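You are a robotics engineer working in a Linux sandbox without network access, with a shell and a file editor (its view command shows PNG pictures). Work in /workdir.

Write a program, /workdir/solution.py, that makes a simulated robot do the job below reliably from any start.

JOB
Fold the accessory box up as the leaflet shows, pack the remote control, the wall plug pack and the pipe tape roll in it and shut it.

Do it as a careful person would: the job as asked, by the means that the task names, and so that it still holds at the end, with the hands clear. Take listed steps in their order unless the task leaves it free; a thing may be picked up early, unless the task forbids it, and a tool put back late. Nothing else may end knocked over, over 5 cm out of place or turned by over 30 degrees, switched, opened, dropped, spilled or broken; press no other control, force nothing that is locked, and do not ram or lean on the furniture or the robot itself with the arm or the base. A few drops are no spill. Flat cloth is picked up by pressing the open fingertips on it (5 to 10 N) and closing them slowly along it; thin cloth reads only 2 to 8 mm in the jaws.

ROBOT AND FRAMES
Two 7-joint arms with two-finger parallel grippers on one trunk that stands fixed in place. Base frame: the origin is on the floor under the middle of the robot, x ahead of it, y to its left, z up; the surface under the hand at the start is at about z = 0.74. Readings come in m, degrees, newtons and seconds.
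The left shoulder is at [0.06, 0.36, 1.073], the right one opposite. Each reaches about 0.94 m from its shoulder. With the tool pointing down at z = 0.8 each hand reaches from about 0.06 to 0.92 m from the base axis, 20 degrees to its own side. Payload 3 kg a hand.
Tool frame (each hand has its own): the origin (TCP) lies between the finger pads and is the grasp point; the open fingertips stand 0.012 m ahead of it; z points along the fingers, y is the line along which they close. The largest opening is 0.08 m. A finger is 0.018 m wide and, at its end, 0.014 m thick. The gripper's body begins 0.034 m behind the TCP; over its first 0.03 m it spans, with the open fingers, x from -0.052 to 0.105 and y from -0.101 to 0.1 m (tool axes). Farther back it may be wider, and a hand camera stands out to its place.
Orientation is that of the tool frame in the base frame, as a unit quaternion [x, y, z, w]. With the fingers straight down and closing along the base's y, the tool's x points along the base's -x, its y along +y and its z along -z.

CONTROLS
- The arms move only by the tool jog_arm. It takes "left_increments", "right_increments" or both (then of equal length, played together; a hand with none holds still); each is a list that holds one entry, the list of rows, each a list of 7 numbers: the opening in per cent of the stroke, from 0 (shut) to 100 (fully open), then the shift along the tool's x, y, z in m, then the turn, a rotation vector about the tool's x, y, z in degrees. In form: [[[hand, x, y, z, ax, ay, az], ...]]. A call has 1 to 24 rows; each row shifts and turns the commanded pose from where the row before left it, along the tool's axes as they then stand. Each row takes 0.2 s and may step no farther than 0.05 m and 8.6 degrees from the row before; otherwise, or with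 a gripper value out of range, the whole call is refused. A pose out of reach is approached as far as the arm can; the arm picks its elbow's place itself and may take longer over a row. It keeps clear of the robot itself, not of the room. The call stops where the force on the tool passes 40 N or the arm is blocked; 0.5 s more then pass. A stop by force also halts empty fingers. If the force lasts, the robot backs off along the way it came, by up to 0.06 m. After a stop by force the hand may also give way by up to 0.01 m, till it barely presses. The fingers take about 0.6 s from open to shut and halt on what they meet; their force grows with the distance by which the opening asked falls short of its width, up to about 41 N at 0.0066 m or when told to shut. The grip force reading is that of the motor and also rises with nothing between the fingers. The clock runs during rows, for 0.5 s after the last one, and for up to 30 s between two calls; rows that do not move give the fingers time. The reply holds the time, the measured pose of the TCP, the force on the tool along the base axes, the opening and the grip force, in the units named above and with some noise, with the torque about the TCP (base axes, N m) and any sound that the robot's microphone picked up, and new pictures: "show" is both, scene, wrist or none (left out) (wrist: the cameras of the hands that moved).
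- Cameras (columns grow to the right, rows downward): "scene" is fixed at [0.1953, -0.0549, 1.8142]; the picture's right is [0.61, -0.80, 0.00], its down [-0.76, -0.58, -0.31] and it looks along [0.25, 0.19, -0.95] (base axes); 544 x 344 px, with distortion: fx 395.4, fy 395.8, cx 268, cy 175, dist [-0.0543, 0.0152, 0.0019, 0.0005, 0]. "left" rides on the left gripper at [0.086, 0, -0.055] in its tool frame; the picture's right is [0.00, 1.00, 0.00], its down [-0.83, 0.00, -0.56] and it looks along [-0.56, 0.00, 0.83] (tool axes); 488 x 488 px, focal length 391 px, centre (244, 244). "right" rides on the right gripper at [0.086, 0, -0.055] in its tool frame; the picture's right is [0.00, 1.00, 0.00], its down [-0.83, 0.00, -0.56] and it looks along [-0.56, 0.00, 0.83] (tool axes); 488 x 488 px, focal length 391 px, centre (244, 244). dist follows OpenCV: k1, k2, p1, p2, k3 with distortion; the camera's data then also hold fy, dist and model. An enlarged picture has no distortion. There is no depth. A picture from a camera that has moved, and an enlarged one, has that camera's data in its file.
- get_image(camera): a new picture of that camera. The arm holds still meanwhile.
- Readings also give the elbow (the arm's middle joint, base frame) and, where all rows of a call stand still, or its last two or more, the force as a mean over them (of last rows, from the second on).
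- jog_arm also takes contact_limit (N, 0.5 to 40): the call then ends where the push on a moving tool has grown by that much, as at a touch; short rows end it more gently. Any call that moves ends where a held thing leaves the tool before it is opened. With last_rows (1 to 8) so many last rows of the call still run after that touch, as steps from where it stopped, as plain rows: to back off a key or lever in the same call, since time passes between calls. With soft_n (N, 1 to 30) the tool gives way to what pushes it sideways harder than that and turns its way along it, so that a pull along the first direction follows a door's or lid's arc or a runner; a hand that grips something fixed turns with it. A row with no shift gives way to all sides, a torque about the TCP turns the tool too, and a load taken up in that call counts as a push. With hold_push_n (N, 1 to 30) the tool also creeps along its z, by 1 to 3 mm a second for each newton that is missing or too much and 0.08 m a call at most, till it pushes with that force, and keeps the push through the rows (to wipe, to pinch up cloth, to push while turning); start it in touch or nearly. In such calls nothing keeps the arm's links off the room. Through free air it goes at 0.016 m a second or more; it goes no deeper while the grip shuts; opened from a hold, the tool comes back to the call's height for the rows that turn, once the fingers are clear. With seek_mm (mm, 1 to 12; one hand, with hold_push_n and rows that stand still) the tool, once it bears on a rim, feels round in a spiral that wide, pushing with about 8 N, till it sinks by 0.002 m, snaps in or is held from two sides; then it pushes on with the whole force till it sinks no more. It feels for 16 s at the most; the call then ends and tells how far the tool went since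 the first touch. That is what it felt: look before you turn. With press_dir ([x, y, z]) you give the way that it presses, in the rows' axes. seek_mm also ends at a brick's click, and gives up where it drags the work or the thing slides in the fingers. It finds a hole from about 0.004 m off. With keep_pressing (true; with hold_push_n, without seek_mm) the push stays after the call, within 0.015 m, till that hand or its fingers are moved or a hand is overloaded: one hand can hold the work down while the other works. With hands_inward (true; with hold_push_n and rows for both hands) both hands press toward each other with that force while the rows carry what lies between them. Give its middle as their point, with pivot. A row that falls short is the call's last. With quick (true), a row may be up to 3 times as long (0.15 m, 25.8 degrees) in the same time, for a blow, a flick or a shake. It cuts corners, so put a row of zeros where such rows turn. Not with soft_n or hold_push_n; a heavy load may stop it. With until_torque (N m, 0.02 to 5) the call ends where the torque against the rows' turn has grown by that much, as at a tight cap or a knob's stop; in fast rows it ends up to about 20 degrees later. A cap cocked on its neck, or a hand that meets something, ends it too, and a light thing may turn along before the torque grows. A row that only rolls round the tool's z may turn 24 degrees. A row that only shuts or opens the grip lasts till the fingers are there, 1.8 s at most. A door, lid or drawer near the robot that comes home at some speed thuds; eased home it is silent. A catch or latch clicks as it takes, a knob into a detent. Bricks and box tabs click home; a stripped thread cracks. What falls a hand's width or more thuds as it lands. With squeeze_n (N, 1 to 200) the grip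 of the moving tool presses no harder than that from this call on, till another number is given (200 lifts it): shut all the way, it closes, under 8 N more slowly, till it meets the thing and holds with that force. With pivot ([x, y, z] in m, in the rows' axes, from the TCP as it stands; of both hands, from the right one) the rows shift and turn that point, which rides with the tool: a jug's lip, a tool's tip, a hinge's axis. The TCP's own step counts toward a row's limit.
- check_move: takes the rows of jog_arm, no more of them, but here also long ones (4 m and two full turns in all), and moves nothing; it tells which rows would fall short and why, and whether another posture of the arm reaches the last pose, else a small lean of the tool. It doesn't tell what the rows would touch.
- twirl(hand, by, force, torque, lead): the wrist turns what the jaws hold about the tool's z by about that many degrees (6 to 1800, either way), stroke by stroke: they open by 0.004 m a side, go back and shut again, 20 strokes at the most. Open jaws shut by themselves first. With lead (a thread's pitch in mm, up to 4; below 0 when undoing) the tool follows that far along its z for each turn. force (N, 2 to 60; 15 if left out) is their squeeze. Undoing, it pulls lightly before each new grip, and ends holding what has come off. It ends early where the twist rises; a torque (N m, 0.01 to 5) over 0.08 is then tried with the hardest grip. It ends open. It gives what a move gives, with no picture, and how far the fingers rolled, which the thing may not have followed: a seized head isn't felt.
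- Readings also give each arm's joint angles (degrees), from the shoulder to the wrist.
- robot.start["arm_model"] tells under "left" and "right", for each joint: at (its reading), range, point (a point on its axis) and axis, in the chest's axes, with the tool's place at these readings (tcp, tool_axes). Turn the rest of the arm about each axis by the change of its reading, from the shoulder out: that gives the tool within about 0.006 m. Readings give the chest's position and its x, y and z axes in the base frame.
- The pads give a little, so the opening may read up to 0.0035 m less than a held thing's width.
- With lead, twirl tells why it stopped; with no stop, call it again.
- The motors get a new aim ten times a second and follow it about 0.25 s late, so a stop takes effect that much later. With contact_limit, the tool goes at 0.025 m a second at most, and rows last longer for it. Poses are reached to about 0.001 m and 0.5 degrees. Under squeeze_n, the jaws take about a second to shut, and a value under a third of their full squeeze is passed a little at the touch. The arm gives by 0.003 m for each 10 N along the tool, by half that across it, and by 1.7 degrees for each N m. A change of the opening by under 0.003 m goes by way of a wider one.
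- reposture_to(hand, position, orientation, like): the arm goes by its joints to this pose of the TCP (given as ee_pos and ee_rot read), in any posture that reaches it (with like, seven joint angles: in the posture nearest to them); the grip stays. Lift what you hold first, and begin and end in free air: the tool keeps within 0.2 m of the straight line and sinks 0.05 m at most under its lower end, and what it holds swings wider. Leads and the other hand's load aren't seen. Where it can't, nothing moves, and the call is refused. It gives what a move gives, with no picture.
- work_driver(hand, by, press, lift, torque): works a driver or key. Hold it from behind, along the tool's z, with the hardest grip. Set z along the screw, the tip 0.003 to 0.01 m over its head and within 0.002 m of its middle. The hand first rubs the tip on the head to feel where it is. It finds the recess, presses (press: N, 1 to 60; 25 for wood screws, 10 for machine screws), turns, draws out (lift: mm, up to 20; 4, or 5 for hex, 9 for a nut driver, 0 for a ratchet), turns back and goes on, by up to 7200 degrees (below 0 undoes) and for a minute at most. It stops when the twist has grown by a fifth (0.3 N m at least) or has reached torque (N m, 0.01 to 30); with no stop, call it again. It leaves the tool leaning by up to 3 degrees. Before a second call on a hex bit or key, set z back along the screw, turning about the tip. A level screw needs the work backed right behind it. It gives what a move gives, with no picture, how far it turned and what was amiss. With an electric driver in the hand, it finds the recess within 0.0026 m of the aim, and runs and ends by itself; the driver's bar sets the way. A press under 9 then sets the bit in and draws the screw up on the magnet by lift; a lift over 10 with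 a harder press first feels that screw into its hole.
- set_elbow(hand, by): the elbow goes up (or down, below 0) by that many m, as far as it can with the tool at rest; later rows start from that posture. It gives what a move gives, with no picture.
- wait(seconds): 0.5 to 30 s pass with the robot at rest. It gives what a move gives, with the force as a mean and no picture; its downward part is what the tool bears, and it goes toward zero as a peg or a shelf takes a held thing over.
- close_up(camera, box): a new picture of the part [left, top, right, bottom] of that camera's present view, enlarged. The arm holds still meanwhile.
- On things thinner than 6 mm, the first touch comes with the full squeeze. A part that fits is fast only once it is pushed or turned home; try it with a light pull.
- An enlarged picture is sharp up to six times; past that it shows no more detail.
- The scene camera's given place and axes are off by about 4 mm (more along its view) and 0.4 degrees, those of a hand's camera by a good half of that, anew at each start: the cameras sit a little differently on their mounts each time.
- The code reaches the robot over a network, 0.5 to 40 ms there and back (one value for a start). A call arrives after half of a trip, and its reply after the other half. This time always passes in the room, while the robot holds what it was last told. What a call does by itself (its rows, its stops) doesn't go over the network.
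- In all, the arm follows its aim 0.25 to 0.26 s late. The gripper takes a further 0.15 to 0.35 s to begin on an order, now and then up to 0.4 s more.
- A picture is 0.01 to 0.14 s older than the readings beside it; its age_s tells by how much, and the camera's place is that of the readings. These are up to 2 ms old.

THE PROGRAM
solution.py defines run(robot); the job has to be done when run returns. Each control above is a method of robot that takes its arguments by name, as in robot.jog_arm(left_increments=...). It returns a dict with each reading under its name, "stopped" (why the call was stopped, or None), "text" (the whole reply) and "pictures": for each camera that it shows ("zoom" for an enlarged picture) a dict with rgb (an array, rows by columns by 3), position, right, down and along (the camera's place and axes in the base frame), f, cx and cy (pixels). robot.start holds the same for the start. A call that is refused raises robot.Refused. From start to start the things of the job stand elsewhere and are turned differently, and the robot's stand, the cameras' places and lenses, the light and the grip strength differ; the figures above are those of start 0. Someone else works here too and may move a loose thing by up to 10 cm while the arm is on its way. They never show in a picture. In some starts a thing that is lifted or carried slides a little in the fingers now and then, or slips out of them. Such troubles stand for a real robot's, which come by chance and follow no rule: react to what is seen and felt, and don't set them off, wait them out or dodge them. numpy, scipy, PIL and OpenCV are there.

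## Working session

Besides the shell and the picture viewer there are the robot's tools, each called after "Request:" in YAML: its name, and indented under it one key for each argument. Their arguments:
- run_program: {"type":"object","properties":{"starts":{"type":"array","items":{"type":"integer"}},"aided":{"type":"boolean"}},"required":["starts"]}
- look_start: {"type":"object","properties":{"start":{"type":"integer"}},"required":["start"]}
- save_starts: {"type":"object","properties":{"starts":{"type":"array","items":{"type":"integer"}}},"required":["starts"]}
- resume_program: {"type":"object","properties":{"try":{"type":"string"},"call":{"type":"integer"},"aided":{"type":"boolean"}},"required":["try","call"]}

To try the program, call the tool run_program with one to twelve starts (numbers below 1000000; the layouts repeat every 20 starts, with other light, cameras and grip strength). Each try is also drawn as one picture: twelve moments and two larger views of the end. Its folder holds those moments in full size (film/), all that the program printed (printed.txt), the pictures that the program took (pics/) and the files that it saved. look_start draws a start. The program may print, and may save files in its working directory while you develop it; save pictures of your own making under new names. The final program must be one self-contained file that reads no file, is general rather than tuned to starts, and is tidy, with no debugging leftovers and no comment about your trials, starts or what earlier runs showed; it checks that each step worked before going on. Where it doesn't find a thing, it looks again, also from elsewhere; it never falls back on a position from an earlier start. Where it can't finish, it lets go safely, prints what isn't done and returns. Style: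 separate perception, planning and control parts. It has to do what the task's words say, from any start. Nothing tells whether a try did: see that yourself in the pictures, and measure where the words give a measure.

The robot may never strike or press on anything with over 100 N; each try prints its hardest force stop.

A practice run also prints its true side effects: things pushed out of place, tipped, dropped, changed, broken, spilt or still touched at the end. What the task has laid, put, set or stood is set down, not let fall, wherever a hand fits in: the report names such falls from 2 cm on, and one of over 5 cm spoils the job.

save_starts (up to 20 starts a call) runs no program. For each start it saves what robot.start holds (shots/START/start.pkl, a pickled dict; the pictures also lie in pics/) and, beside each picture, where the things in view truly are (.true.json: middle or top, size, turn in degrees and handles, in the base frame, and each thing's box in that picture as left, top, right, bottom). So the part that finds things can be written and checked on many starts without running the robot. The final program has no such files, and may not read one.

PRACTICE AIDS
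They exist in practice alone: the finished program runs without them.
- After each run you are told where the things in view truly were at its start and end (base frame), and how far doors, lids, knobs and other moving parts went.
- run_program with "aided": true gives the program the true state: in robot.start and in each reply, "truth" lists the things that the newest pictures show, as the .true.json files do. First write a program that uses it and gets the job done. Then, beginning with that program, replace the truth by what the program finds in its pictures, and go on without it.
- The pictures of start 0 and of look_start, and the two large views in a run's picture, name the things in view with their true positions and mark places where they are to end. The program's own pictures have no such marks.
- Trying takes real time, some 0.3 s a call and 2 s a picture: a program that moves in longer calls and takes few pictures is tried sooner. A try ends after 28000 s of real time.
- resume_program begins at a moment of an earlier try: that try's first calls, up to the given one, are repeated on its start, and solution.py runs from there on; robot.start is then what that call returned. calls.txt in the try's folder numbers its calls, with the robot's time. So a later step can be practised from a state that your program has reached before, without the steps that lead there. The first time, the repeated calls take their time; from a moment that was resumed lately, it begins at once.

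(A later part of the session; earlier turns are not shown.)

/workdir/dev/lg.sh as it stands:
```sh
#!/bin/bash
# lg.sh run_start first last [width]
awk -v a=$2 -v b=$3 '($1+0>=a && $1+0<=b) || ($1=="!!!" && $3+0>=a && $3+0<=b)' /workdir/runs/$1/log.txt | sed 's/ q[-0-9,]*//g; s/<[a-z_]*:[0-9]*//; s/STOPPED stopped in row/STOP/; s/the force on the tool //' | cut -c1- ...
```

```bash
cd /workdir/dev; wc -l src/*; ./lg.sh 047_start82 296 370 220
```

```text
  158 src/10_geometry.py
   35 src/20_truth.py
  342 src/25_eyes.py
  385 src/30_plan.py
  231 src/40_control.py
  729 src/50_fold.py
  127 src/90_dev.py
 2007 total
296 623.5 put_in_box:15  | r [-26.7,-200.6,129.6] F[0,0,1] o75.2
297 624.5 put_in_box:15  | r [-26.7,-200.3,129.3] F[0,0,0] o75.2
298 627.5 go_to_lookout:3  | r [8.6,-229.5,319.6] F[1,0,0] o75.2
299 628.5 pack:3 
299 SEEN fit 0.99 l -48/?
299 ITEM wall plug pack like 0.86 [ 0.442 -0.03   0.743]
299 ITEM pipe tape roll like 0.41 None
300 633.2 pick_up:8  | r [188.7,-399.9,129.2] F[0,1,1] o75.2
301 634.6 pick_up:9  | r [188.4,-400.6,68.7] F[0,0,1] o80.0
302 635.5 pick_up:10 
302 ITEM pipe tape roll like 0.86 [ 0.651 -0.399  0.739]
303 636.4 close_on:3  | r [190.0,-399.1,36.6] F[0,1,0] o80.0
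304 637.9 close_on:4  | r [189.5,-399.9,14.1] F[-1,0,1] o80.0
305 640.1 close_on:6  | r [189.6,-399.5,14.2] F[0,0,0] o49.7
306 641.0 close_on:10  | r [189.0,-398.3,28.6] F[0,1,0] o49.7
307 641.7 close_on:10  | r [189.4,-399.1,44.0] F[0,0,-1] o49.7
308 645.4 put_in_box:8  | l [10.2,232.4,319.9] F[1,1,-2] o80.2 | r [-33.3,-58.6,90.9] F[0,2,0] o0.0 STOP 17 (right hand): the held thing left the tool; the commanded pose is now th
!!! FAIL 308 ['put_in_box', 'go'] stopped in row 17 (right hand): the held thing left the tool; the commanded pose is now the measured
309 646.1 withdraw:13  | l [10.1,230.8,319.9] F[-1,0,-1] o80.2 | r [-33.9,-60.8,91.0] F[0,-1,0] o0.0
310 647.1 withdraw:16  | l [9.9,229.1,319.8] F[0,0,0] o80.2
311 648.0 withdraw:13  | r [-32.9,-61.4,92.6] F[0,0,1] o0.0
312 653.3 withdraw:16  | r [110.1,-331.2,91.8] F[0,0,-1] o0.0
313 654.3 withdraw:16 
314 658.0 withdraw:16  | r [187.4,-403.2,129.8] F[0,0,0] o0.0
315 659.0 withdraw:16 
316 660.5 go_to_lookout:3  | l [130.6,230.5,330.0] F[0,0,-1] o80.2
317 662.9 go_to_lookout:3  | l [130.0,230.5,330.0] F[-1,1,0] o80.2 | r [128.2,-229.9,329.8] F[0,0,0] o0.0
318 664.4 go_to_lookout:5  | r [128.7,-230.1,329.8] F[0,0,0] o79.7
319 665.4 look_again:5 
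319 SEEN fit 0.98 bw 86/? l -50/? t 56/? fw 90/?
319 ITEM pipe tape roll like 0.38 None
320 668.2 go_to_lookout:3  | l [10.8,230.4,319.6] F[-1,0,0] o80.2
321 670.6 pick_up:8  | r [188.0,-400.5,129.2] F[0,1,0] o79.7
322 671.5 pick_up:9  | r [188.5,-400.6,70.5] F[0,0,1] o79.7
323 672.4 pick_up:10  | r [188.1,-400.6,70.0] F[0,0,0] o79.7
323 ITEM pipe tape roll like 0.35 None
324 673.7 pick_up:15 
325 674.6 pick_up:16  | r [188.3,-399.8,130.4] F[0,0,-1] o79.7
326 677.5 look_over_table:2  | l [-89.6,241.5,370.4] F[-1,1,0] o80.2
327 679.8 look_over_table:2  | r [-91.5,-239.0,369.5] F[-1,0,0] o79.7
328 680.5 look_over_table:3 
329 681.5 look_over_table:4 
329 ITEM pipe tape roll like 0.93 [ 0.429 -0.186  0.74 ]
330 684.5 go_to_lookout:3  | l [10.2,230.8,319.5] F[-1,0,0] o80.2
331 687.4 go_to_lookout:3  | l [10.3,230.6,319.9] F[0,0,0] o80.2 | r [8.9,-229.8,320.2] F[0,0,0] o79.7
332 690.4 pick_up:8  | r [-32.5,-185.5,130.0] F[1,-1,0] o79.7
333 691.3 pick_up:9  | r [-33.3,-183.6,70.2] F[0,1,0] o79.7
334 692.2 pick_up:10 
334 ITEM pipe tape roll like 0.89 [ 0.428 -0.185  0.74 ]
335 693.2 close_on:3  | r [-33.2,-184.6,38.9] F[0,0,0] o79.7
336 694.9 close_on:4  | r [-33.3,-183.8,20.3] F[1,-1,1] o79.7 STOP 5 (right hand): changed by as much as was asked; the 
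337 696.1 pick_up:15 
338 697.2 pick_up:16  | r [-33.7,-184.9,129.9] F[0,-1,0] o79.7
339 697.9 pick_up:8  | r [-33.3,-184.9,129.8] F[0,-1,1] o79.7
340 698.8 pick_up:9  | r [-33.1,-184.2,69.8] F[0,0,0] o79.7
341 699.8 pick_up:10 
341 ITEM pipe tape roll like 0.88 [ 0.428 -0.186  0.74 ]
342 700.8 close_on:3  | r [-33.3,-186.1,39.3] F[-1,0,0] o79.7
343 702.5 close_on:4  | r [-33.6,-184.8,20.3] F[-1,0,0] o79.7 STOP 5 (right hand): changed by as much as was asked; the 
344 703.6 pick_up:15 
345 704.7 pick_up:16  | l [11.0,230.4,319.8] F[0,0,1] o80.2 | r [-33.4,-183.6,129.4] F[0,0,0] o79.7
346 705.5 pick_up:8  | r [-33.8,-184.5,129.6] F[0,0,0] o79.7
347 706.4 pick_up:9  | l [10.3,230.4,320.2] F[0,-1,0] o80.2 | r [-34.5,-183.8,69.3] F[0,1,0] o79.7
348 707.3 pick_up:10  | l [10.7,230.4,320.0] F[0,0,0] o80.2 | r [-34.0,-184.0,69.0] F[0,0,0] o79.7
348 ITEM pipe tape roll like 0.89 [ 0.428 -0.186  0.74 ]
349 708.4 close_on:3  | r [-34.8,-183.5,37.6] F[0,-1,0] o79.7
350 710.0 close_on:4  | r [-34.0,-183.7,20.4] F[0,0,1] o79.7 STOP 5 (right hand): changed by as much as was asked; the 
351 711.1 pick_up:15 
352 712.2 pick_up:16  | r [-32.3,-185.8,129.2] F[0,0,0] o79.7
353 713.0 pick_up:8  | r [-33.1,-185.2,130.0] F[0,0,-1] o79.7
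354 714.0 pick_up:9  | r [-33.7,-185.0,70.0] F[0,-1,0] o79.7
355 714.9 pick_up:10  | r [-33.3,-185.2,70.2] F[0,0,0] o79.7
355 ITEM pipe tape roll like 0.89 [ 0.428 -0.185  0.74 ]
356 715.9 close_on:3  | r [-33.4,-185.3,38.0] F[0,-1,0] o79.7
357 717.6 close_on:4  | r [-32.9,-183.6,20.1] F[-2,-1,1] o79.7 STOP 5 (right hand): changed by as much as was asked; the 
358 718.7 pick_up:15 
359 719.9 pick_up:16  | r [-35.6,-184.2,130.7] F[0,-1,0] o79.7
360 720.6 pick_up:8  | r [-33.6,-184.1,129.8] F[-1,0,0] o79.7
361 721.5 pick_up:9  | l [10.3,230.4,320.2] F[0,0,0] o80.2 | r [-34.8,-184.4,69.3] F[-1,0,1] o79.7
362 722.5 pick_up:10  | l [10.7,230.5,320.0] F[0,0,0] o80.2
362 ITEM pipe tape roll like 0.89 [ 0.428 -0.185  0.74 ]
363 723.4 close_on:3  | l [10.4,230.1,320.1] F[0,1,0] o80.2 | r [-33.0,-185.0,37.4] F[0,1,1] o79.7
364 725.0 close_on:4  | r [-33.3,-185.1,20.1] F[0,0,2] o79.7 STOP 5 (right hand): changed by as much as was asked; the 
365 726.1 pick_up:15 
366 727.3 pick_up:16  | r [-31.3,-183.2,128.7] F[0,0,0] o79.7
!!! FAIL 366 ['put_in_box', 'pick_up'] the pipe tape roll could not be picked up
367 728.2 withdraw:13  | l [10.7,230.4,321.1] F[0,0,-1] o80.2 | r [-30.9,-182.9,128.9] F[0,0,0] o79.7
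368 729.1 withdraw:16 
369 730.0 withdraw:13  | r [-31.1,-182.9,131.2] F[0,0,0] o79.7
370 730.9 withdraw:16  | r [-29.8,-181.3,131.1] F[0,-1,0] o79.7
```

```bash
cd /workdir/dev; cat src/10_geometry.py src/30_plan.py
```

```text
"""Folds a roll-end mailer box from its blank, packs three accessories in it and shuts it.

Plans are written in the box frame, in millimetres and degrees: the origin lies on the table under the
middle of the box's base, u runs toward the lid, v to the left and w up. A slope is an angle from the u axis
toward the w axis. Poses in the robot's base frame are in metres.
"""
from collections import namedtuple

import cv2
import numpy as np
from scipy.optimize import least_squares
from scipy.spatial.transform import Rotation

# ======================================================================================================
# Geometry
# ======================================================================================================

LEFT, RIGHT = 1, -1
HAND = {LEFT: 'left', RIGHT: 'right'}
TIP_AHEAD = 0.012
FULL_OPENING = 80.0
HALF_FINGER, FINGER_CORNER = 9.0, 0.3

Pose = namedtuple('Pose', 'position axes opening')      # of the TCP, in the base frame
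Aim = namedtuple('Aim', 'tip axes opening', defaults=(None,))       # of the fingertips, in a Frame


class Failed(Exception):
    """A step could not be done."""


class Unseen(Failed):
    """The pictures do not show what is sought."""


def vec(*values):
    return np.array(values, float)


def turn(axis, degrees):
    return Rotation.from_euler(axis, degrees, degrees=True).as_matrix()


def sin(degrees):
    return np.sin(np.radians(degrees))


def cos(degrees):
    return np.cos(np.radians(degrees))


def wrap(degrees, period=360.0):
    return (degrees + period / 2) % period - period / 2


def heading(slope):
    return vec(cos(slope), 0, sin(slope))


def steps(first, last, step):
    """Evenly spaced values after first, up to and including last."""
    count = max(1, int(np.ceil(abs(last - first) / step)))
    return np.linspace(first, last, count + 1)[1:]


class Frame:
    """A level frame on the table."""

    def __init__(self, origin, yaw=0.0):
        self.origin = np.array(origin, float)
        self.yaw = float(yaw)
        self.axes = turn('z', yaw)

    def to_world(self, points):
        return self.origin + np.asarray(points, float) @ self.axes.T / 1000

    def to_local(self, points):
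        return (np.asarray(points, float) - self.origin) @ self.axes * 1000

    def shifted(self, u=0.0, v=0.0, w=0.0, yaw=0.0):
        return Frame(self.to_world((u, v, w)), self.yaw + yaw)

    def distance(self, other):
        return float(np.linalg.norm(self.to_local(other.origin)[:2]))

    def pose(self, aim):
        axes = self.axes @ aim.axes
        return Pose(self.to_world(aim.tip) - TIP_AHEAD * axes[:, 2], axes, aim.opening)

    def aim(self, pose):
        return Aim(self.to_local(pose.position + TIP_AHEAD * pose.axes[:, 2]), self.axes.T @ pose.axes, pose.opening)


ROOM = Frame((0, 0, 0))
TABLE = Frame((0.46, 0, 0.74))              # about the middle of the table, till the blank is found


# ======================================================================================================
# The things of the job
# ======================================================================================================

HALF_DEPTH, HALF_WIDTH, WALL = 61.5, 103.3, 62.0
LID, TUCK = 120.5, 56.5
EAR_CREASE, WING_CREASE = 100.3, 92.5
CARD = 3.0
MID_CARD = CARD / 2

Panel = namedtuple('Panel', 'parent hinge axis outline')
Item = namedtuple('Item', 'width length height')

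REMOTE, PLUGS, TAPE = 'remote control', 'wall plug pack', 'pipe tape roll'
ITEMS = {REMOTE: Item(44, 135, 18), PLUGS: Item(70, 45, 22), TAPE: Item(50, 50, 25)}


def blank_panels():
    """The panels as they lie in the flat blank, each after the one that it is creased to."""
    def oblong(u0, u1, v0, v1):
        return [(u0, v0), (u1, v0), (u1, v1), (u0, v1)]

    def panel(parent, hinge, axis, outline, scale=(1, 1)):
        outline = np.array(outline, float) * scale
        return Panel(parent, vec(*hinge, MID_CARD), vec(*axis, 0), np.c_[outline, np.full(len(outline), MID_CARD)])
    notch = [(-123.5 + 11 * cos(angle), 11 * sin(angle)) for angle in range(90, -91, -45)]
    panels = {
        'base': panel(None, (0, 0), (0, 1), oblong(-HALF_DEPTH, HALF_DEPTH, -HALF_WIDTH, HALF_WIDTH)),
        'front wall': panel('base', (-HALF_DEPTH, 0), (0, 1), oblong(-123.5, -HALF_DEPTH, -100.5, 100.5) + notch),
        'back wall': panel('base', (HALF_DEPTH, 0), (0, -1), oblong(HALF_DEPTH, 124, -100.5, 100.5)),
        'lid': panel('back wall', (124, 0), (0, -1), oblong(124, 244.5, -WING_CREASE, WING_CREASE)),
        'tuck': panel('lid', (244.5, 0), (0, -1), [(244.5, -87), (283, -87), (296, -80), (301, -66),
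                                                   (301, 66), (296, 80), (283, 87), (244.5, 87)])}
    ear = [(64.5, 100.5), (122, 100.5), (120, 132), (106, 157), (67, 157), (64.5, 154)]
    wing = [(128, 92.5), (140, 118), (158, 135), (178, 146), (219, 146), (238, 92.5)]
    for side, name in HAND.items():
        for part, parent, crease, outline, ahead in (
                ('front ear', 'front wall', EAR_CREASE, ear, -1),
                ('back ear', 'back wall', EAR_CREASE, ear, 1),
                ('wing', 'lid', WING_CREASE, wing, 1),
                ('outer wall', 'base', HALF_WIDTH, oblong(-62.5, 62.5, HALF_WIDTH, 166.5), 1),
                ('wall top', f'{name} outer wall', 166.5, oblong(-58.5, 58.5, 166.5, 172.5), 1),
                ('inner wall', f'{name} wall top', 172.5, [(-58.5, 172.5), (58.5, 172.5), (56, 234), (-56, 234)], 1)):
            panels[f'{name} {part}'] = panel(parent, (0, side * crease), (side, 0), outline, (ahead, side))
    return panels


PANELS = blank_panels()
BLANK_CORNERS = np.vstack([panel.outline for panel in PANELS.values()])


def panel_places(folds):
    """For each panel, the rotation and offset that take it from the flat blank to its place in the box frame."""
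    places = {None: (np.eye(3), np.zeros(3))}
    for name, panel in PANELS.items():
        rotation, offset = places[panel.parent]
        bend = cv2.Rodrigues(panel.axis * np.radians(folds[name]))[0]
        places[name] = rotation @ bend, offset + rotation @ (panel.hinge - bend @ panel.hinge)
    return places


# ======================================================================================================
# Planning
# ======================================================================================================

HOLD_AT, HOLD_INSIDE_WING = 70.0, 48.0      # how far from the middle a hand holds the front wall
HOLD_HEIGHT = 28.0
LIFT_AT = 30.0                              # how far from the middle a finger lifts the front wall
CLEAR = 140.0                               # fingertips at this height are clear of the walls
DRAWN = 25.0                                # how much nearer the box lands after its back wall is folded
OVERVIEWS = (240.0, 390.0, 160.0)           # how far to each side the hands look over the table
LOOKOUTS = ((10, 230, 320), (70, 270, 370), (-20, 190, 270))        # from where the left hand looks at the box
OVER_TUCK = (130, 230, 330)                 # from here the open lid's tuck flap stands out against the table
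LID_UP, LID_WIDE = 85.0, 35.0               # slopes of the lid
FRONT_CREASE, BACK_CREASE = vec(-HALF_DEPTH, 0, MID_CARD), vec(HALF_DEPTH, 0, MID_CARD)
OPEN_CREASE = vec(66.9, 0, 63.3)            # the lid's crease while the back wall leans out
SHUT_CREASE = vec(61.5, 0, 63.5)

# The angle to which a fold springs back, and the angles between which it will do.
Fold = namedtuple('Fold', 'rest least most', defaults=(180,))
FRONT_WALL, BACK_WALL, EAR = Fold(66, 55), Fold(68, 55), Fold(92, 72)
SIDE_WALL, UPRIGHT_WALL, WING = Fold(90, 80), Fold(85, 76), Fold(96, 84)
TUCK_BENT, TUCK_IN = Fold(56, 42), Fold(85, 42)
LID_BACK, LID_FORWARD, LID_SHUT = Fold(-47, -90, -30), Fold(18, 5), Fold(94, 82)
CURLED_SIDE = {'outer wall': 47, 'wall top': 52, 'inner wall': 35}
LOCKED_SIDE = {'outer wall': 90, 'wall top': 80, 'inner wall': 99, 'front ear': 90, 'back ear': 90}

# Joint angles near which each kind of work begins; the two arms are mirror images.
PINNING_POSTURE = (15, 20, 10, 120, 40, 60, 90)
HOLDING_POSTURE = (5, -10, 25, 160, 23, 28, -80)
NEAR_POSTURE = (22, -13, 8, 162, 4, 30, 26)
SIDEWAYS_POSTURE = (-31, 33, 39, 126, 24, 27, -115)
RAISING_POSTURE = (-22, -8, 30, 160, 58, 38, -133)

Packing = namedtuple('Packing', 'bite spin lean tip')
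PACKING = {REMOTE: Packing(9, 90, -8, (0, 0, 29)),
           PLUGS: Packing(11, 0, 0, (-20, -28, 24)),
           TAPE: Packing(10, 0, 0, (-20, 39, 28))}


def upright_posture(spin):
    return [20, 15, 10, 135, -5, 30, 40 - spin]


def attitude(side, spin=0.0, out=0.0, away=0.0, swing=0.0):
    """Tool axes of a hand that points down with its camera toward the robot, then is turned.

    spin rolls the camera toward the hand's own side, out leans the wrist to that side, away leans it away
    from the robot, and swing turns the leaning hand about the vertical in the same sense as spin.
    """
    return (turn('z', -side * swing) @ turn('y', away) @ turn('x', -side * out) @ turn('z', -side * spin)
            @ np.diag([-1.0, 1.0, -1.0]))


def moved(aim, u=0.0, v=0.0, w=0.0):
    return aim._replace(tip=np.asarray(aim.tip, float) + (u, v, w))


def lookout(side, place):
    """A hand high beside the box, its camera facing the box."""
    return Aim(vec(1, side, 1) * place, attitude(side, spin=90), FULL_OPENING)


def overview(side, v):
    """A hand high over the near edge of the table, its camera facing ahead."""
    return Aim((-90, side * v, 370), attitude(side, away=8), FULL_OPENING)


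def work_place(blank, far_limit):
    """Where the box is folded: ahead of the chest, and within the depth of table that the blank covers."""
    near_limit = blank.to_world(BLANK_CORNERS)[:, 0].min()
    return Frame((max(np.clip(far_limit - 0.215, 0.44, 0.46), near_limit + 0.075), 0, blank.origin[2]))


def swinging_place(place, far_limit):
    """Where the back wall is folded: as near the work place as the lid, which still lies flat, allows."""
    return Frame((min(place.origin[0], far_limit - 0.315), *place.origin[1:]))


# -- front and back wall -------------------------------------------------------------------------------

def facing_side(blank):
    """The hand toward which the front wall faces."""
    return LEFT if blank.to_world((-400, 0, 0))[1] > 0 else RIGHT


def front_edge(angle):
    """The lower corner of the front wall's free edge."""
    return vec(-HALF_DEPTH - WALL * cos(angle) - sin(angle), 0, MID_CARD + WALL * sin(angle) - cos(angle))


def at_front_edge(side, w):
    return Aim(vec(-138, side * LIFT_AT, w), attitude(side, away=2), 0)


def pinning_base(side, w):
    """A shut hand that leans out of the way of the one that lifts the front wall."""
    return Aim(vec(48, -side * LIFT_AT, w), attitude(side, spin=-90, out=40, swing=45), 0)


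def pinning_back(side, u, v, w):
    return Aim(vec(u, side * v, w), attitude(side, spin=180, away=20, out=12), 0)


def over_front_wall(side, u, v, w, opening=None):
    return Aim(vec(u, side * v, w), attitude(side, spin=90, out=5), opening)


def before_front_wall(side, angle):
    """A shut hand that pushes the front wall up."""
    if angle <= 75:
        return Aim((-HALF_DEPTH - WALL * cos(angle) - 10.5, side * LIFT_AT, WALL * sin(angle) - 14),
                   attitude(side, away=2))
    tip = (-HALF_DEPTH - 48 * cos(angle) - 10.5, side * (LIFT_AT + np.interp(angle, (95, 120), (0, 12))),
           MID_CARD + 48 * sin(angle) + np.interp(angle, (75, 110), (0, 4)))
    return Aim(tip, attitude(side, out=np.interp(angle, (75, 110), (0, 14)), away=np.interp(angle, (75, 120), (0, -8))))


def holding(side, at, lean=0.0, crease=FRONT_CREASE):
    """A hand that has the front wall in its jaws, the wall leaning away from the robot."""
    out = 7 if at > (HOLD_AT + HOLD_INSIDE_WING) / 2 else 2
    tip = crease + HOLD_HEIGHT * heading(90 - lean) + (0, side * at, 0)
    return Aim(tip, attitude(side, spin=90, out=out, away=lean))


def swung(side, at, angle):
    """The holding hand has swung the base up about the back wall's crease; about the upright it presses down."""
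    short = np.interp(angle, (70, 100, 112, 128, 132), (0, 5, 5, 1, 0))
    crease = BACK_CREASE + (2 * HALF_DEPTH - short) * heading(180 - angle)
    return holding(side, at, swing_lean(angle), crease)


def swung_back(side, at, angle):
    """The same on the way back, on which the box is drawn nearer."""
    crease = BACK_CREASE - (np.interp(angle, (100, 135), (DRAWN, 0)), 0, 0) + 2 * HALF_DEPTH * heading(180 - angle)
    return holding(side, at, swing_lean(angle), crease)


def swing_lean(angle):
    return np.interp(angle, (90, 120, 130), (0, 30, 35))


def tipped_back(point, pitch):
    """Where a point of the box is when the box is tipped back about the back wall's crease."""
    return BACK_CREASE + turn('y', pitch) @ (point - BACK_CREASE)


def tipping(side, at, pitch):
    return holding(side, at, pitch, tipped_back(FRONT_CREASE, pitch))


def lowering(side, at, aim):
    """The way on which a holding hand sets the box down from the aim; the short last steps land it gently."""
    lean = np.degrees(np.arctan2(-aim.axes[0, 2], -aim.axes[2, 2]))
    u, _, w = aim.tip - HOLD_HEIGHT * heading(90 - lean) - BACK_CREASE
    first = max(1.0, np.degrees(np.arctan2(w, -u)))
    low = min(first, 4.0)
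    return [holding(side, at, lean * angle / first,
                    BACK_CREASE + np.interp(angle, (0, first), (2 * HALF_DEPTH, np.hypot(u, w))) * heading(180 - angle))
            for angle in (*steps(first, low, 6), *steps(low, 0, 1))]


# -- ears and wings ------------------------------------------------------------------------------------

def peg(side, place, axes):
    """An open hand that has the tip of its inner finger at the place."""
    return Aim(np.asarray(place, float) + side * 47 * axes[:, 1], axes, FULL_OPENING)


def at_front_ear(side, angle):
    off = 9 * abs(cos(angle)) + 7 * abs(sin(angle)) + MID_CARD
    return peg(side, (-HALF_DEPTH + 40 * sin(angle) - off * cos(angle),
                      side * (EAR_CREASE + 40 * cos(angle) + off * sin(angle)), 36), attitude(side))


def at_back_ear(side, angle, slope):
    """An open hand that folds an ear of the back wall, which stands at the slope."""
    def blend(*values):
        return np.interp(angle, (-20, 10, 45, 75, 105, 135), values)
    axes = attitude(side, spin=blend(97, 78, 50, 22, 0, -3), out=blend(31, 28, 24, 19, 5, 0),
                    away=blend(0, -5, -11, -10, -10, -5))
    radius, off = blend(42, 40, 41, 44, 44, 41), blend(14, 15, 15, 13, 12, 11)
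    place = (vec(HALF_DEPTH, side * (EAR_CREASE + radius * cos(angle) + off * sin(angle)), 0)
             + blend(35, 32, 31, 32, 32, 35) * heading(slope)
             + (radius * sin(angle) - off * cos(angle)) * heading(slope + 90))
    return peg(side, place, axes)


def wing_pitch(angle):
    """How far the box is tipped back while a wing is folded, so that the hand need not lean."""
    return np.interp(angle, (45, 105, 135), (0, 10, 12))


def at_wing(side, angle):
    """An open hand that folds a wing, touching it low so that the lid itself hardly bends."""
    def blend(*values):
        return np.interp(angle, (-20, 10, 45, 75, 105, 135, 165, 180), values)
    axes = attitude(side, spin=blend(97, 70, 45, 24, 2, -4, -6, -6), out=blend(33, 28, 24, 20, 11, 2, 0, 0),
                    away=blend(2, 0, -2, -6, -9, -8, -8, -6))
    slope = LID_UP - wing_pitch(angle) + blend(0, 3, 3, 0, -3, -9, -15, -21)
    radius, off = 42, blend(24, 22, 17, 17, 16, 15, 12, 12)
    place = (tipped_back(OPEN_CREASE, wing_pitch(angle)) + 57 * heading(slope)
             + (radius * sin(angle) - off * cos(angle)) * heading(slope + 90)
             + (0, side * (WING_CREASE + radius * cos(angle) + off * sin(angle)), 0))
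    return peg(side, place, axes)


# -- side walls ----------------------------------------------------------------------------------------

def beside_box(side, u, v, w):
    return Aim((u, side * v, w), attitude(side, spin=90, out=28), 0)


def under_side_flap(side, angle, reach=132.5):
    """A shut hand that bears the side flap's edge without sliding along it."""
    def blend(*values):
        return np.interp(angle, (45, 60, 72, 85), values)
    tip = (blend(-47, -40, -20, 0), side * (HALF_WIDTH + reach * cos(angle) + blend(2, -2, 9, 22.5)),
           MID_CARD + reach * sin(angle) - blend(13.5, 23, 33, 34))
    return Aim(tip, attitude(side, spin=blend(90, 90, 48, 0), out=blend(28, 28, 22, 15)), 0)


def behind_wing(side, slope, v=126.0):
    """A shut hand that pushes back wall and lid forward by a wing that is still flat."""
    return beside_box(side, HALF_DEPTH + 138 * cos(slope) + 28, v, 138 * sin(slope))


def straddling(side, v, w, opening, lean):
    """A hand astride a side wall, the lower edge of its inner pad at v and w."""
    axes = attitude(side, out=lean)
    return Aim(vec(0, side * v, w) + side * opening / 2 * axes[:, 1], axes, opening)


def rolling_straight_flap(side):
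    """The inner finger's way over the top of a flap that stands upright before it."""
    return [straddling(side, v, w, 56, 15) for v, w in ((120, 105), (100, 104), (82, 96), (68, 83), (60, 68))]


def rolling_curled_flap(side):
    """The same for a flap that was rolled before and has sprung back; the lean keeps the outer finger low."""
    way = (175, 78, 40), (100, 78, 40), (78, 78, 40), (66, 76, 35), (60, 68, 20)
    return [straddling(side, v, w, 56, lean) for v, w, lean in way]


def closing_on_side_wall(side):
    way = (59, 45, 50, 12), (66, 35, 42, 8), (76, 28, 31, 4), (84, 27, 22, 0), (84, 27, 22, 0)
    return [straddling(side, *stage) for stage in way]


def astride_side_wall(side, w, opening=None):
    return Aim(vec(0, side * EAR_CREASE, w), attitude(side), opening)


# -- lid -----------------------------------------------------------------------------------------------

def on_tuck(side, lid, tuck, reach=24.0):
    """A hand that has the tuck flap between its jaws; lid and tuck are their slopes."""
    tip = OPEN_CREASE + LID * heading(lid) + reach * heading(tuck) + (0, side * 45, 0)
    return Aim(tip, attitude(side, spin=90, out=15, away=90 - tuck))


def hooking(side, edge, opening):
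    """An open hand, its jaws along u, that has the lower edge of its far pad at the given place."""
    return Aim(edge + (-opening / 2, side * 35, 0), attitude(side, spin=90, out=15), opening)


def astride_tuck(side, slope):
    """The jaws stand on both sides of the tuck flap of a lid that rests at the slope."""
    return hooking(side, OPEN_CREASE + LID * heading(slope) + 20 * heading(slope + 56) + (30, 0, 0),
                   np.interp(slope, (40, 60), (60, FULL_OPENING)))


def behind_tuck(side, slope, opening=50.0):
    """The far finger leads the lid to the slope by the outside of the tuck flap."""
    tuck = slope + np.interp(slope, (40, 88), (56, 64))
    crease = OPEN_CREASE - (np.interp(slope, (40, 65), (0, 4)), 0, 0)
    lever = np.interp(slope, (88, 115), (24, 28))
    rolled = 14 * max(0.0, sin(tuck - 180))
    edge = crease + LID * heading(slope) + lever * heading(tuck) + (3 + rolled) * heading(tuck - 90)
    return hooking(side, edge, opening)


def claw(side, gape, lean=40.0):
    """An open hand with one finger on the lid, which gapes by that angle, and one behind the back wall."""
    slope = 180 - gape
    behind = np.interp(gape, (24, 34, 45), (2, 1.5, 11))
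    reach = min(80.0, (FULL_OPENING * cos(lean) - behind) / cos(min(gape, 60)))
    near = SHUT_CREASE + reach * heading(slope) + (MID_CARD + 14 * max(0.0, sin(gape - lean))) * heading(slope - 90)
    return Aim(near + FULL_OPENING / 2 * heading(-lean) + (0, side * 35, 0),
               attitude(side, spin=90, out=10, away=lean), FULL_OPENING)


def before_tuck(side, gape, bend, off=0.0):
    """A shut hand that bends the tuck flap from outside while the claw backs the box."""
    slope = 180 - gape + bend
    axes = attitude(side, out=15, away=-13)
    touch = (SHUT_CREASE + (6, side * 15, 0) + LID * heading(180 - gape) + 34 * heading(slope)
             + (MID_CARD + off) * heading(slope - 90))
    return Aim(touch + 9 * axes[:, 0] - side * 14 * axes[:, 1], axes, 0)


def away_from_tuck(side):
    """The way from the tuck flap to where that hand waits, clear of the lid and of its own shoulder."""
    return [Aim((u, side * v, w), attitude(side), 0) for u, v, w in ((-92, 125, 115), (-35, 215, 140))]


# -- accessories ---------------------------------------------------------------------------------------

Grasp = namedtuple('Grasp', 'side spin lean width')


def grasp_axes(grasp):
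    """Leaning about the line along which the jaws close keeps their pads upright."""
    return attitude(grasp.side, grasp.spin) @ turn('y', grasp.lean)


def over_item(grasp, w, opening=None):
    return Aim(vec(0, 0, w), grasp_axes(grasp), opening)


def grip_height(name):
    return ITEMS[name].height - PACKING[name].bite


def packing_ways(side, name):
    """The aims that bring an accessory over the box, into it and to its place, and the hand out again."""
    packing = PACKING[name]
    u, v, w = packing.tip
    ways = ([(-30, side * 200, 92), (u - 15, 0.8 * v, 92)],
            [(u, 0.8 * v, 80), (u, 0.8 * v, 50), (u, v, 44)],
            [(u, v, w)],
            [(u, v, 45), (u - 5, 0.8 * v, 90), (-30, side * 200, 130)])
    return [[Aim(tip, attitude(side, packing.spin, away=packing.lean)) for tip in way] for way in ways]


def footprint(name, spot):
    """Points round an accessory that lies at the spot."""
    item = ITEMS[name]
    return spot.to_world([(u * item.width / 2, v * item.length / 2, 0) for u in (-1, 0, 1) for v in (-1, 0, 1)])


def in_the_way(name, spot, blank, place, far_limit):
    """Whether an accessory lies where the blank or the hands will pass."""
    points, between = footprint(name, spot), swinging_place(place, far_limit)
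    for share in np.linspace(0, 1, 12):
        frame = Frame(blank.origin + share * (between.origin - blank.origin), (1 - share) * blank.yaw)
        u, v, _ = frame.to_local(points).T
        if np.any((u > -110) & (u < 85) & (abs(v) < 252) | (u < 315) & (abs(v) < 165)):
            return True
    u, v, _ = place.to_local(points).T
    return bool(np.any((u > -110) & (u < 130) & (abs(v) < 275) | (u < 300) & (abs(v) < 175)))


def parking_spot(spot, others, place, crowded):
    """The nearest free spot far out on the accessory's own side of the table, where it is easy to grasp."""
    side = LEFT if spot.origin[1] > 0 else RIGHT
    spots = [Frame(place.to_world((u, side * v, 0)), spot.yaw) for u in range(30, 220, 20) for v in (400, 440, 480)]
    return min(spots, key=lambda free: free.distance(spot) + 10 * crowded(free)
               + sum(10 * max(0.0, 150 - free.distance(other)) for other in others))


def grasps(name, spot, for_packing):
    """The grasps that suit an accessory, the preferred ones first."""
    item, side = ITEMS[name], LEFT if spot.origin[1] > 0 else RIGHT

    def spin(yaw, middle):
        return middle + wrap(side * (90 - yaw) - middle, 180)
    if name == TAPE:
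        ways = [(0, item.width)]
    else:
        ways = [(spin(spot.yaw, 0.85 * PACKING[name].spin), item.width)]
    if name == PLUGS and not for_packing:
        ways.insert(0, (spin(spot.yaw + 90, 0), item.length))
    return [Grasp(side, way, lean, width) for lean in ((0,) if for_packing else (0, -15, 15, 30))
            for way, width in ways]


def crowding(grasp, spot, shoulder, far_limit):
    """By how many mm a grasp brings the wrist too near its shoulder or the hand beyond the free table."""
    axes = grasp_axes(grasp)
    wrist = spot.origin - 0.22 * axes[:, 2]
    cramped = 0.325 - np.linalg.norm((wrist - shoulder)[:2])
    body = spot.origin[0] - 0.046 * axes[0, 2] + 0.1 * abs(axes[0, 1]) + 0.02 * abs(axes[0, 0])
    return 1000 * max(0.0, cramped, body - max(far_limit, spot.origin[0] + 0.02) - 0.02)
```

```bash
cd /workdir/dev; sed -n 1,380p src/50_fold.py
```

```text
# ======================================================================================================
# The job
# ======================================================================================================

Load = namedtuple('Load', 'name grasp level')       # level is the frame in which the grasp is meant


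class Job:
    """The steps of the job, with what is known of the box and the accessories."""

    def __init__(self, robot):
        self.arms = Arms(robot)
        self.eyes = Eyes()
        self.box = TABLE
        self.folds = dict.fromkeys(PANELS, 0.0)
        self.spots = {}                             # of the accessories on the table
        self.far_limit = 0.0                        # up to this x the table is known to be free
        self.place = None                           # where the box is folded
        self.felt_table = False
        self.holder, self.hold_at = None, HOLD_AT   # the hand on the front wall
        self.first_side = None
        self.load = None

    # -- helpers ---------------------------------------------------------------------------------------

    def go(self, paths, speed=FAST, **options):
        self.arms.move(self.box, paths, speed, **options)

    def jump(self, side, aim, posture):
        self.arms.reposture(self.box, side, aim, posture)

    def freer_side(self, preferred, aims, posture):
        """The preferred hand, unless the aims lie too near its shoulder."""
        return max((preferred, -preferred),
                   key=lambda side: min(8.0, self.arms.slack(self.box, side, aims(side), posture)))

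    def is_folded(self, panel, fold):
        return fold.least <= self.folds[panel] <= fold.most

    def is_locked(self, side):
        """A side wall stays upright only with its tabs in their slots."""
        return self.is_folded(f'{HAND[side]} outer wall', SIDE_WALL)

    def note_side_wall(self, side, angles):
        self.folds.update({f'{HAND[side]} {part}': angle for part, angle in angles.items()})

    # -- getting over trouble --------------------------------------------------------------------------

    def attempt(self, step, tries=6):
        """Runs a step; where it fails, the hands back out, the box is measured anew and the step is run again."""
        for count in range(1, tries + 1):
            try:
                if count > 1:
                    self.withdraw()
                    self.look_again()
                return step()
            except Failed:
                if count == tries:
                    raise

    def withdraw(self):
        """Frees each hand but the one that still holds the box, which sets the box down."""
        arms = self.arms
        if self.holder and not self.has_card(self.holder):
            side, self.holder = self.holder, None
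            self.lift_off(side)
        if self.load and not self.has_item(self.load.grasp):
            self.load = None
        for side in HAND:
            if self.load and side == self.load.grasp.side:
                arms.back_out(side, self.box.origin[2] + 0.09)
                self.lay_aside()
            elif side != self.holder:
                arms.unload(self.box, side, 1, CREEP)
                if arms.width(side) > arms.command[side].opening + 1:
                    arms.jaws(side, min(FULL_OPENING, arms.width(side) + 20))
                arms.back_out(side, self.box.origin[2] + (CLEAR - 10) / 1000)
        if self.holder:
            self.set_down()

    def lift_off(self, side):
        """Takes a hand straight up off a wall, with its jaws so wide open that the wall springs free."""
        self.arms.jaws(side, FULL_OPENING)
        self.arms.shift(self.box, side, (0, 0, max(0.0, CLEAR - self.arms.tip(side, self.box)[2])), 50)

    def let_go(self):
        """Leaves everything standing on the table, with the hands clear of it."""
        for step in (self.withdraw, self.release, self.go_to_lookouts):
            try:
                step()
            except Failed as trouble:
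                print(f'While letting go: {trouble}.')

    # -- looking ---------------------------------------------------------------------------------------

    def go_to_lookout(self, side, place=LOOKOUTS[0]):
        between, aim = Frame((self.box.origin + TABLE.origin) / 2), lookout(side, place)
        if np.linalg.norm(self.arms.tip(side, between) - aim.tip) > 40:
            self.arms.reposture(between, side, aim, upright_posture(90))
        if self.arms.width(side) < FULL_OPENING - 5:
            self.arms.jaws(side, FULL_OPENING, rows=1)

    def go_to_lookouts(self, place=LOOKOUTS[0]):
        for side in HAND:
            if side != self.holder:
                self.go_to_lookout(side, place)

    def look_over_table(self, v):
        for side in HAND:
            self.arms.reposture(TABLE, side, overview(side, v), upright_posture(0))
        self.arms.move(TABLE, {side: overview(side, v) for side in HAND})
        return self.arms.pictures()

    def survey(self):
        """Finds the blank and the accessories from two places for each hand; gives the pictures."""
        free = ['front wall'] if self.felt_table else []
        for v in OVERVIEWS:
            replies = [self.look_over_table(v)]
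            self.go_to_lookouts()
            replies.append(self.arms.pictures())
            try:
                self.box, self.folds = self.eyes.find_box(replies, self.box, self.folds, free)
                break
            except Unseen:
                if v == OVERVIEWS[-1]:
                    raise
        if not self.felt_table:
            self.box = self.eyes.calibrate(replies, self.box, self.folds, 2.0)
        self.far_limit = max(self.far_limit, self.box.to_world(BLANK_CORNERS)[:, 0].max())
        self.place = work_place(self.box, self.far_limit)
        for name in ITEMS:
            self.spots[name] = self.eyes.find_item(replies, name, self.box) or self.seek(name)
        return replies

    def seek(self, name):
        """Looks for an accessory all over the table."""
        for v in OVERVIEWS:
            spot = self.eyes.find_item([self.look_over_table(v)], name, self.box)
            self.go_to_lookouts()
            if spot:
                return spot
        raise Unseen(f'the {name} is not seen')

    def look(self, free=()):
        """Measures where the box is and how the free panels stand; gives how far the box was off."""
        free = [name for name in PANELS if name in free]
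        seen, self.folds = self.eyes.find_box([self.arms.pictures()], self.box, self.folds, free)
        off = self.box.distance(seen)
        if self.holder:
            aside = self.box.to_local(seen.origin)[1]
            self.box = self.box.shifted(v=aside)
            self.hold_at -= self.holder * aside
        else:
            self.box = seen
        return off

    def look_from_above(self, *free):
        wide_open = 'tuck' in free and self.is_folded('lid', LID_BACK)
        for place in (OVER_TUCK, *LOOKOUTS) if wide_open else LOOKOUTS:
            self.go_to_lookouts(place)
            try:
                return self.look(free)
            except Unseen:
                if place == LOOKOUTS[-1]:
                    raise

    def verify(self, wanted, *disturbed):
        """Looks whether panels are folded as wanted, and measures those that may have moved along."""
        before = self.folds
        self.folds = {**before, **{name: fold.rest for name, fold in wanted.items()}}
        try:
            self.look_from_above(*wanted, *disturbed)
        except Failed:
            self.folds = before
            raise
        for name, fold in wanted.items():
            if not self.is_folded(name, fold):
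                raise Failed(f'the {name} stands at {self.folds[name]:.0f} degrees')

    def look_again(self):
        """Measures every large panel that is free to have moved."""
        if self.felt_table:
            loose = [f'{HAND[side]} {part} wall' for side in HAND if not self.is_locked(side)
                     for part in ('outer', 'inner')]
            self.look_from_above('back wall', 'lid', 'tuck', *loose, *([] if self.holder else ['front wall']))

    # -- front wall ------------------------------------------------------------------------------------

    def fold_front_wall(self):
        if not self.is_folded('front wall', FRONT_WALL):
            self.raise_front_wall()
        self.hold(self.freer_side(facing_side(self.box), lambda hand: [over_front_wall(hand, -80, HOLD_AT, 110)],
                                  HOLDING_POSTURE))
        self.first_side = -self.holder

    def raise_front_wall(self):
        surveyed = self.survey()
        for name in ITEMS:
            if in_the_way(name, self.spots[name], self.box, self.place, self.far_limit):
                self.pick_up(name, False)
                self.lay_aside()
        side = self.freer_side(facing_side(self.box),
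                               lambda hand: [at_front_edge(hand, 30), before_front_wall(hand, 120)], NEAR_POSTURE)
        self.jump(-side, moved(pinning_base(-side, 200), -8, -side * 180), PINNING_POSTURE)
        self.jump(side, moved(at_front_edge(side, 100), u=48), NEAR_POSTURE)
        self.hover_over_blank(side)
        if not self.felt_table:
            self.feel_table(side)
            self.eyes.calibrate(surveyed, self.box, self.folds, 0.3)
        if self.folds['front wall'] < 18:
            self.pry_front_wall(side)
        else:
            self.go({side: [at_front_edge(side, 70), at_front_edge(side, 8)], -side: pinning_base(-side, 12)}, STEADY)
            self.pin(-side, (5, 0, 25))
        self.push_front_wall(side)
        self.verify({'front wall': FRONT_WALL})

    def hover_over_blank(self, side):
        self.go({side: moved(at_front_edge(side, 70), u=38), -side: pinning_base(-side, 60)})
        if self.look() > 8:
            raise Failed('the blank was moved')

    def feel_table(self, side):
        over = moved(at_front_edge(side, 9), u=53)
        self.go({side: over}, STEADY)
        if not self.arms.touch(self.box, side, moved(over, w=-12), CREEP, 3):
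            raise Failed('no card is felt under the hand')
        rise = self.arms.tip(side, self.box)[2] - CARD - FINGER_CORNER
        self.hover_over_blank(side)
        self.box = self.box.shifted(w=rise)
        self.place = Frame((*self.place.origin[:2], self.box.origin[2]))
        self.felt_table = True

    def pin(self, side, force):
        """Sets fingertips that hover 3 mm over the card down on it and loads them."""
        self.arms.shift(self.box, side, (0, 0, -4.5), CREEP)
        self.arms.bear(self.box, side, force)
        if self.arms.force(side, self.box)[2] < 0.7 * force[2]:
            raise Failed(f'the {HAND[side]} hand finds no hold on the card')

    def pry_front_wall(self, side, push=17.0):
        """A finger presses on the wall's cut edge and lifts it by friction, while the other hand pins the base."""
        arms, first = self.arms, max(0.0, self.folds['front wall'])
        edge, low = front_edge(first)[0], max(1.0, front_edge(first)[2] - 6)
        self.go({side: [at_front_edge(side, 30), at_front_edge(side, low + 4)], -side: pinning_base(-side, 12)}, STEADY)
        arms.settle(self.box, side, (edge - 12.5, side * LIFT_AT, low + 1), 10)
        arms.settle(self.box, side, (edge - 7, side * LIFT_AT, low), CREEP)
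        self.pin(-side, (7, 0, 25))
        for _ in range(8):
            felt = -arms.force(side, self.box)[0]
            if felt > push - 1:
                break
            arms.shift(self.box, side, (np.clip((push - felt) * YIELD, 0.3, 2 if felt < 3 else 4), 0, 0),
                       2 if felt < 3 else 5, pause=3)
        self.box = self.box.shifted(u=arms.tip(side, self.box)[0] + HALF_FINGER - edge)
        angles = [first] + [angle for angle in (8, 14, 20, 28, 37, 46, 54) if angle > first + 3]
        for reached, angle in zip(angles, angles[1:]):
            inward = heading(-reached)
            missing = push + arms.force(side, self.box) @ inward
            arms.shift(self.box, side, front_edge(angle) - front_edge(reached) + inward * np.clip(0.4 * missing, -2, 2),
                       10, pause=3)
            if -arms.force(side, self.box)[0] < 1.5:
                raise Failed('the front wall slipped off the finger')
        arms.bear(self.box, -side, (5, 0, 23), speed=CREEP)
        arms.unload(self.box, side, 0, 3)
        self.go({side: [at_front_edge(side, 50), at_front_edge(side, 10)]}, 50)

    def push_front_wall(self, side):
        self.go({side: [before_front_wall(side, angle) for angle in steps(20, 120, 5)]}, 35)
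        self.arms.rest(3.5)
        self.go({side: [before_front_wall(side, 100), moved(at_front_edge(side, 50), u=26)]}, 50)
        self.arms.unload(self.box, -side, 3)
        self.go({side: moved(at_front_edge(side, 95), u=33), -side: moved(pinning_base(-side, 160), 12, -side * 150)})

    # -- holding the box -------------------------------------------------------------------------------

    def tipping(self, pitch):
        return tipping(self.holder, self.hold_at, pitch)

    def has_card(self, side):
        return 1.2 < self.arms.width(side) < 4.5

    def check_hold(self, side, part):
        for _ in range(3):
            if self.arms.width(side) > CARD + 1:
                self.arms.jaws(side, 0, rows=4)
        if not self.has_card(side):
            raise Failed(f'the {HAND[side]} hand does not have the {part} in its jaws')

    def hold(self, side):
        """Sees to it that this hand, and no other, holds the front wall."""
        if side == self.holder:
            return
        at = HOLD_INSIDE_WING if self.folds[f'{HAND[side]} wing'] > 45 else HOLD_AT
        if self.holder or any(map(self.is_locked, HAND)):
            self.grip_upright_wall(side, at)
        else:
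            self.grip_leaning_wall(side, at)
        self.check_hold(side, 'front wall')
        self.release()
        self.holder, self.hold_at = side, at
        self.folds['front wall'] = 89.0

    def grip_leaning_wall(self, side, at):
        """The jaws close on the front wall, which still leans out, and set it upright."""
        def astride(share, opening):
            return moved(holding(side, at), u=-45 * cos(angle) * share)._replace(opening=opening)
        angle = self.folds['front wall']
        gap = CARD + 34 * abs(cos(angle))
        self.jump(side, moved(astride(1, None), w=100), HOLDING_POSTURE)
        self.go({side: moved(astride(1, gap + 30), w=60)}, STEADY)
        self.lower_over_wall(side, astride(1, None))
        self.arms.jaws(side, gap + 3, rows=2)
        self.arms.insist(self.box, side, [astride(share, gap * share) for share in (0.75, 0.5, 0.25, 0, 0, 0, 0)])

    def grip_upright_wall(self, side, at):
        self.jump(side, over_front_wall(side, -95, 170, 150), HOLDING_POSTURE)
        self.go({side: [over_front_wall(side, -95, at, 110, 36), over_front_wall(side, -HALF_DEPTH, at, 85)]})
        self.lower_over_wall(side, holding(side, at))
        self.arms.jaws(side, 0, rows=6)

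    def lower_over_wall(self, side, aim):
        """Lowers open jaws astride the front wall; a box that nobody holds is first checked to be in its place."""
        if not self.holder and self.look() > 10:
            raise Failed('the box was moved')
        self.go({side: aim}, STEADY)

    def release(self):
        side, self.holder = self.holder, None
        if side:
            self.arms.jaws(side, 36)
            way = (-HALF_DEPTH, self.hold_at, 73), (-100, self.hold_at, 85), (-100, 170, 130)
            self.go({side: [over_front_wall(side, *tip) for tip in way]})

    def set_down(self):
        self.go({self.holder: lowering(self.holder, self.hold_at, self.arms.aim(self.holder, self.box))}, 60)

    def drag(self, goal):
        """Slides the box over the table by its front wall."""
        self.box = goal
        self.go({self.holder: self.tipping(0)}, STEADY, turn_rate=20)

    def make_room(self, depth, most=50.0):
        """Draws the box nearer if less than that many mm of table are known to be free beyond its middle."""
        self.drag(self.place.shifted(u=-np.clip(depth - 1000 * (self.far_limit - self.place.origin[0]), 0, most)))

    # -- back wall -------------------------------------------------------------------------------------

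    def fold_back_wall(self):
        self.hold(-self.first_side)
        if not self.is_folded('back wall', BACK_WALL):
            self.swing_base_over()
        self.drag(self.place)
        self.verify({'back wall': BACK_WALL}, 'lid')

    def swing_base_over(self):
        """The other hand pins the back wall while the base is swung up and over about its crease."""
        arms, side, at = self.arms, self.holder, self.hold_at
        first = self.folds['back wall'] * (self.folds['back wall'] > 8)
        self.drag(swinging_place(self.place, self.far_limit))
        self.go({side: [swung(side, at, angle) for angle in steps(0, first, 5)]}, 60)
        self.jump(-side, pinning_back(-side, 150, 160, 200), upright_posture(180))
        self.go({-side: pinning_back(-side, 114, 80, 60)})
        self.go({-side: pinning_back(-side, 114, 80, 11.5)}, STEADY)
        self.pin(-side, (0, 0, 16))
        self.go({side: [swung(side, at, angle) for angle in steps(first, 100, 5)]}, 60)
        arms.unload(self.box, -side, 3)
        self.go({-side: [pinning_back(-side, *tip) for tip in ((150, 80, 40), (185, 200, 130), (170, 330, 210))]})
        self.go({side: [swung(side, at, angle) for angle in steps(100, 128, 4)]}, 50)
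        reached = 128
        while reached < 152 and np.linalg.norm(arms.force(side, self.box)) < 22:
            self.go({side: [swung(side, at, reached + 4), swung(side, at, reached + 8)]}, 30)
            reached += 8
        arms.rest(6)
        self.go({side: [swung_back(side, at, angle) for angle in steps(reached, 20, 6)]}, STEADY)
        self.box = self.box.shifted(u=-DRAWN)
        self.set_down()
        self.check_hold(side, 'front wall')

    # -- ears ------------------------------------------------------------------------------------------
```

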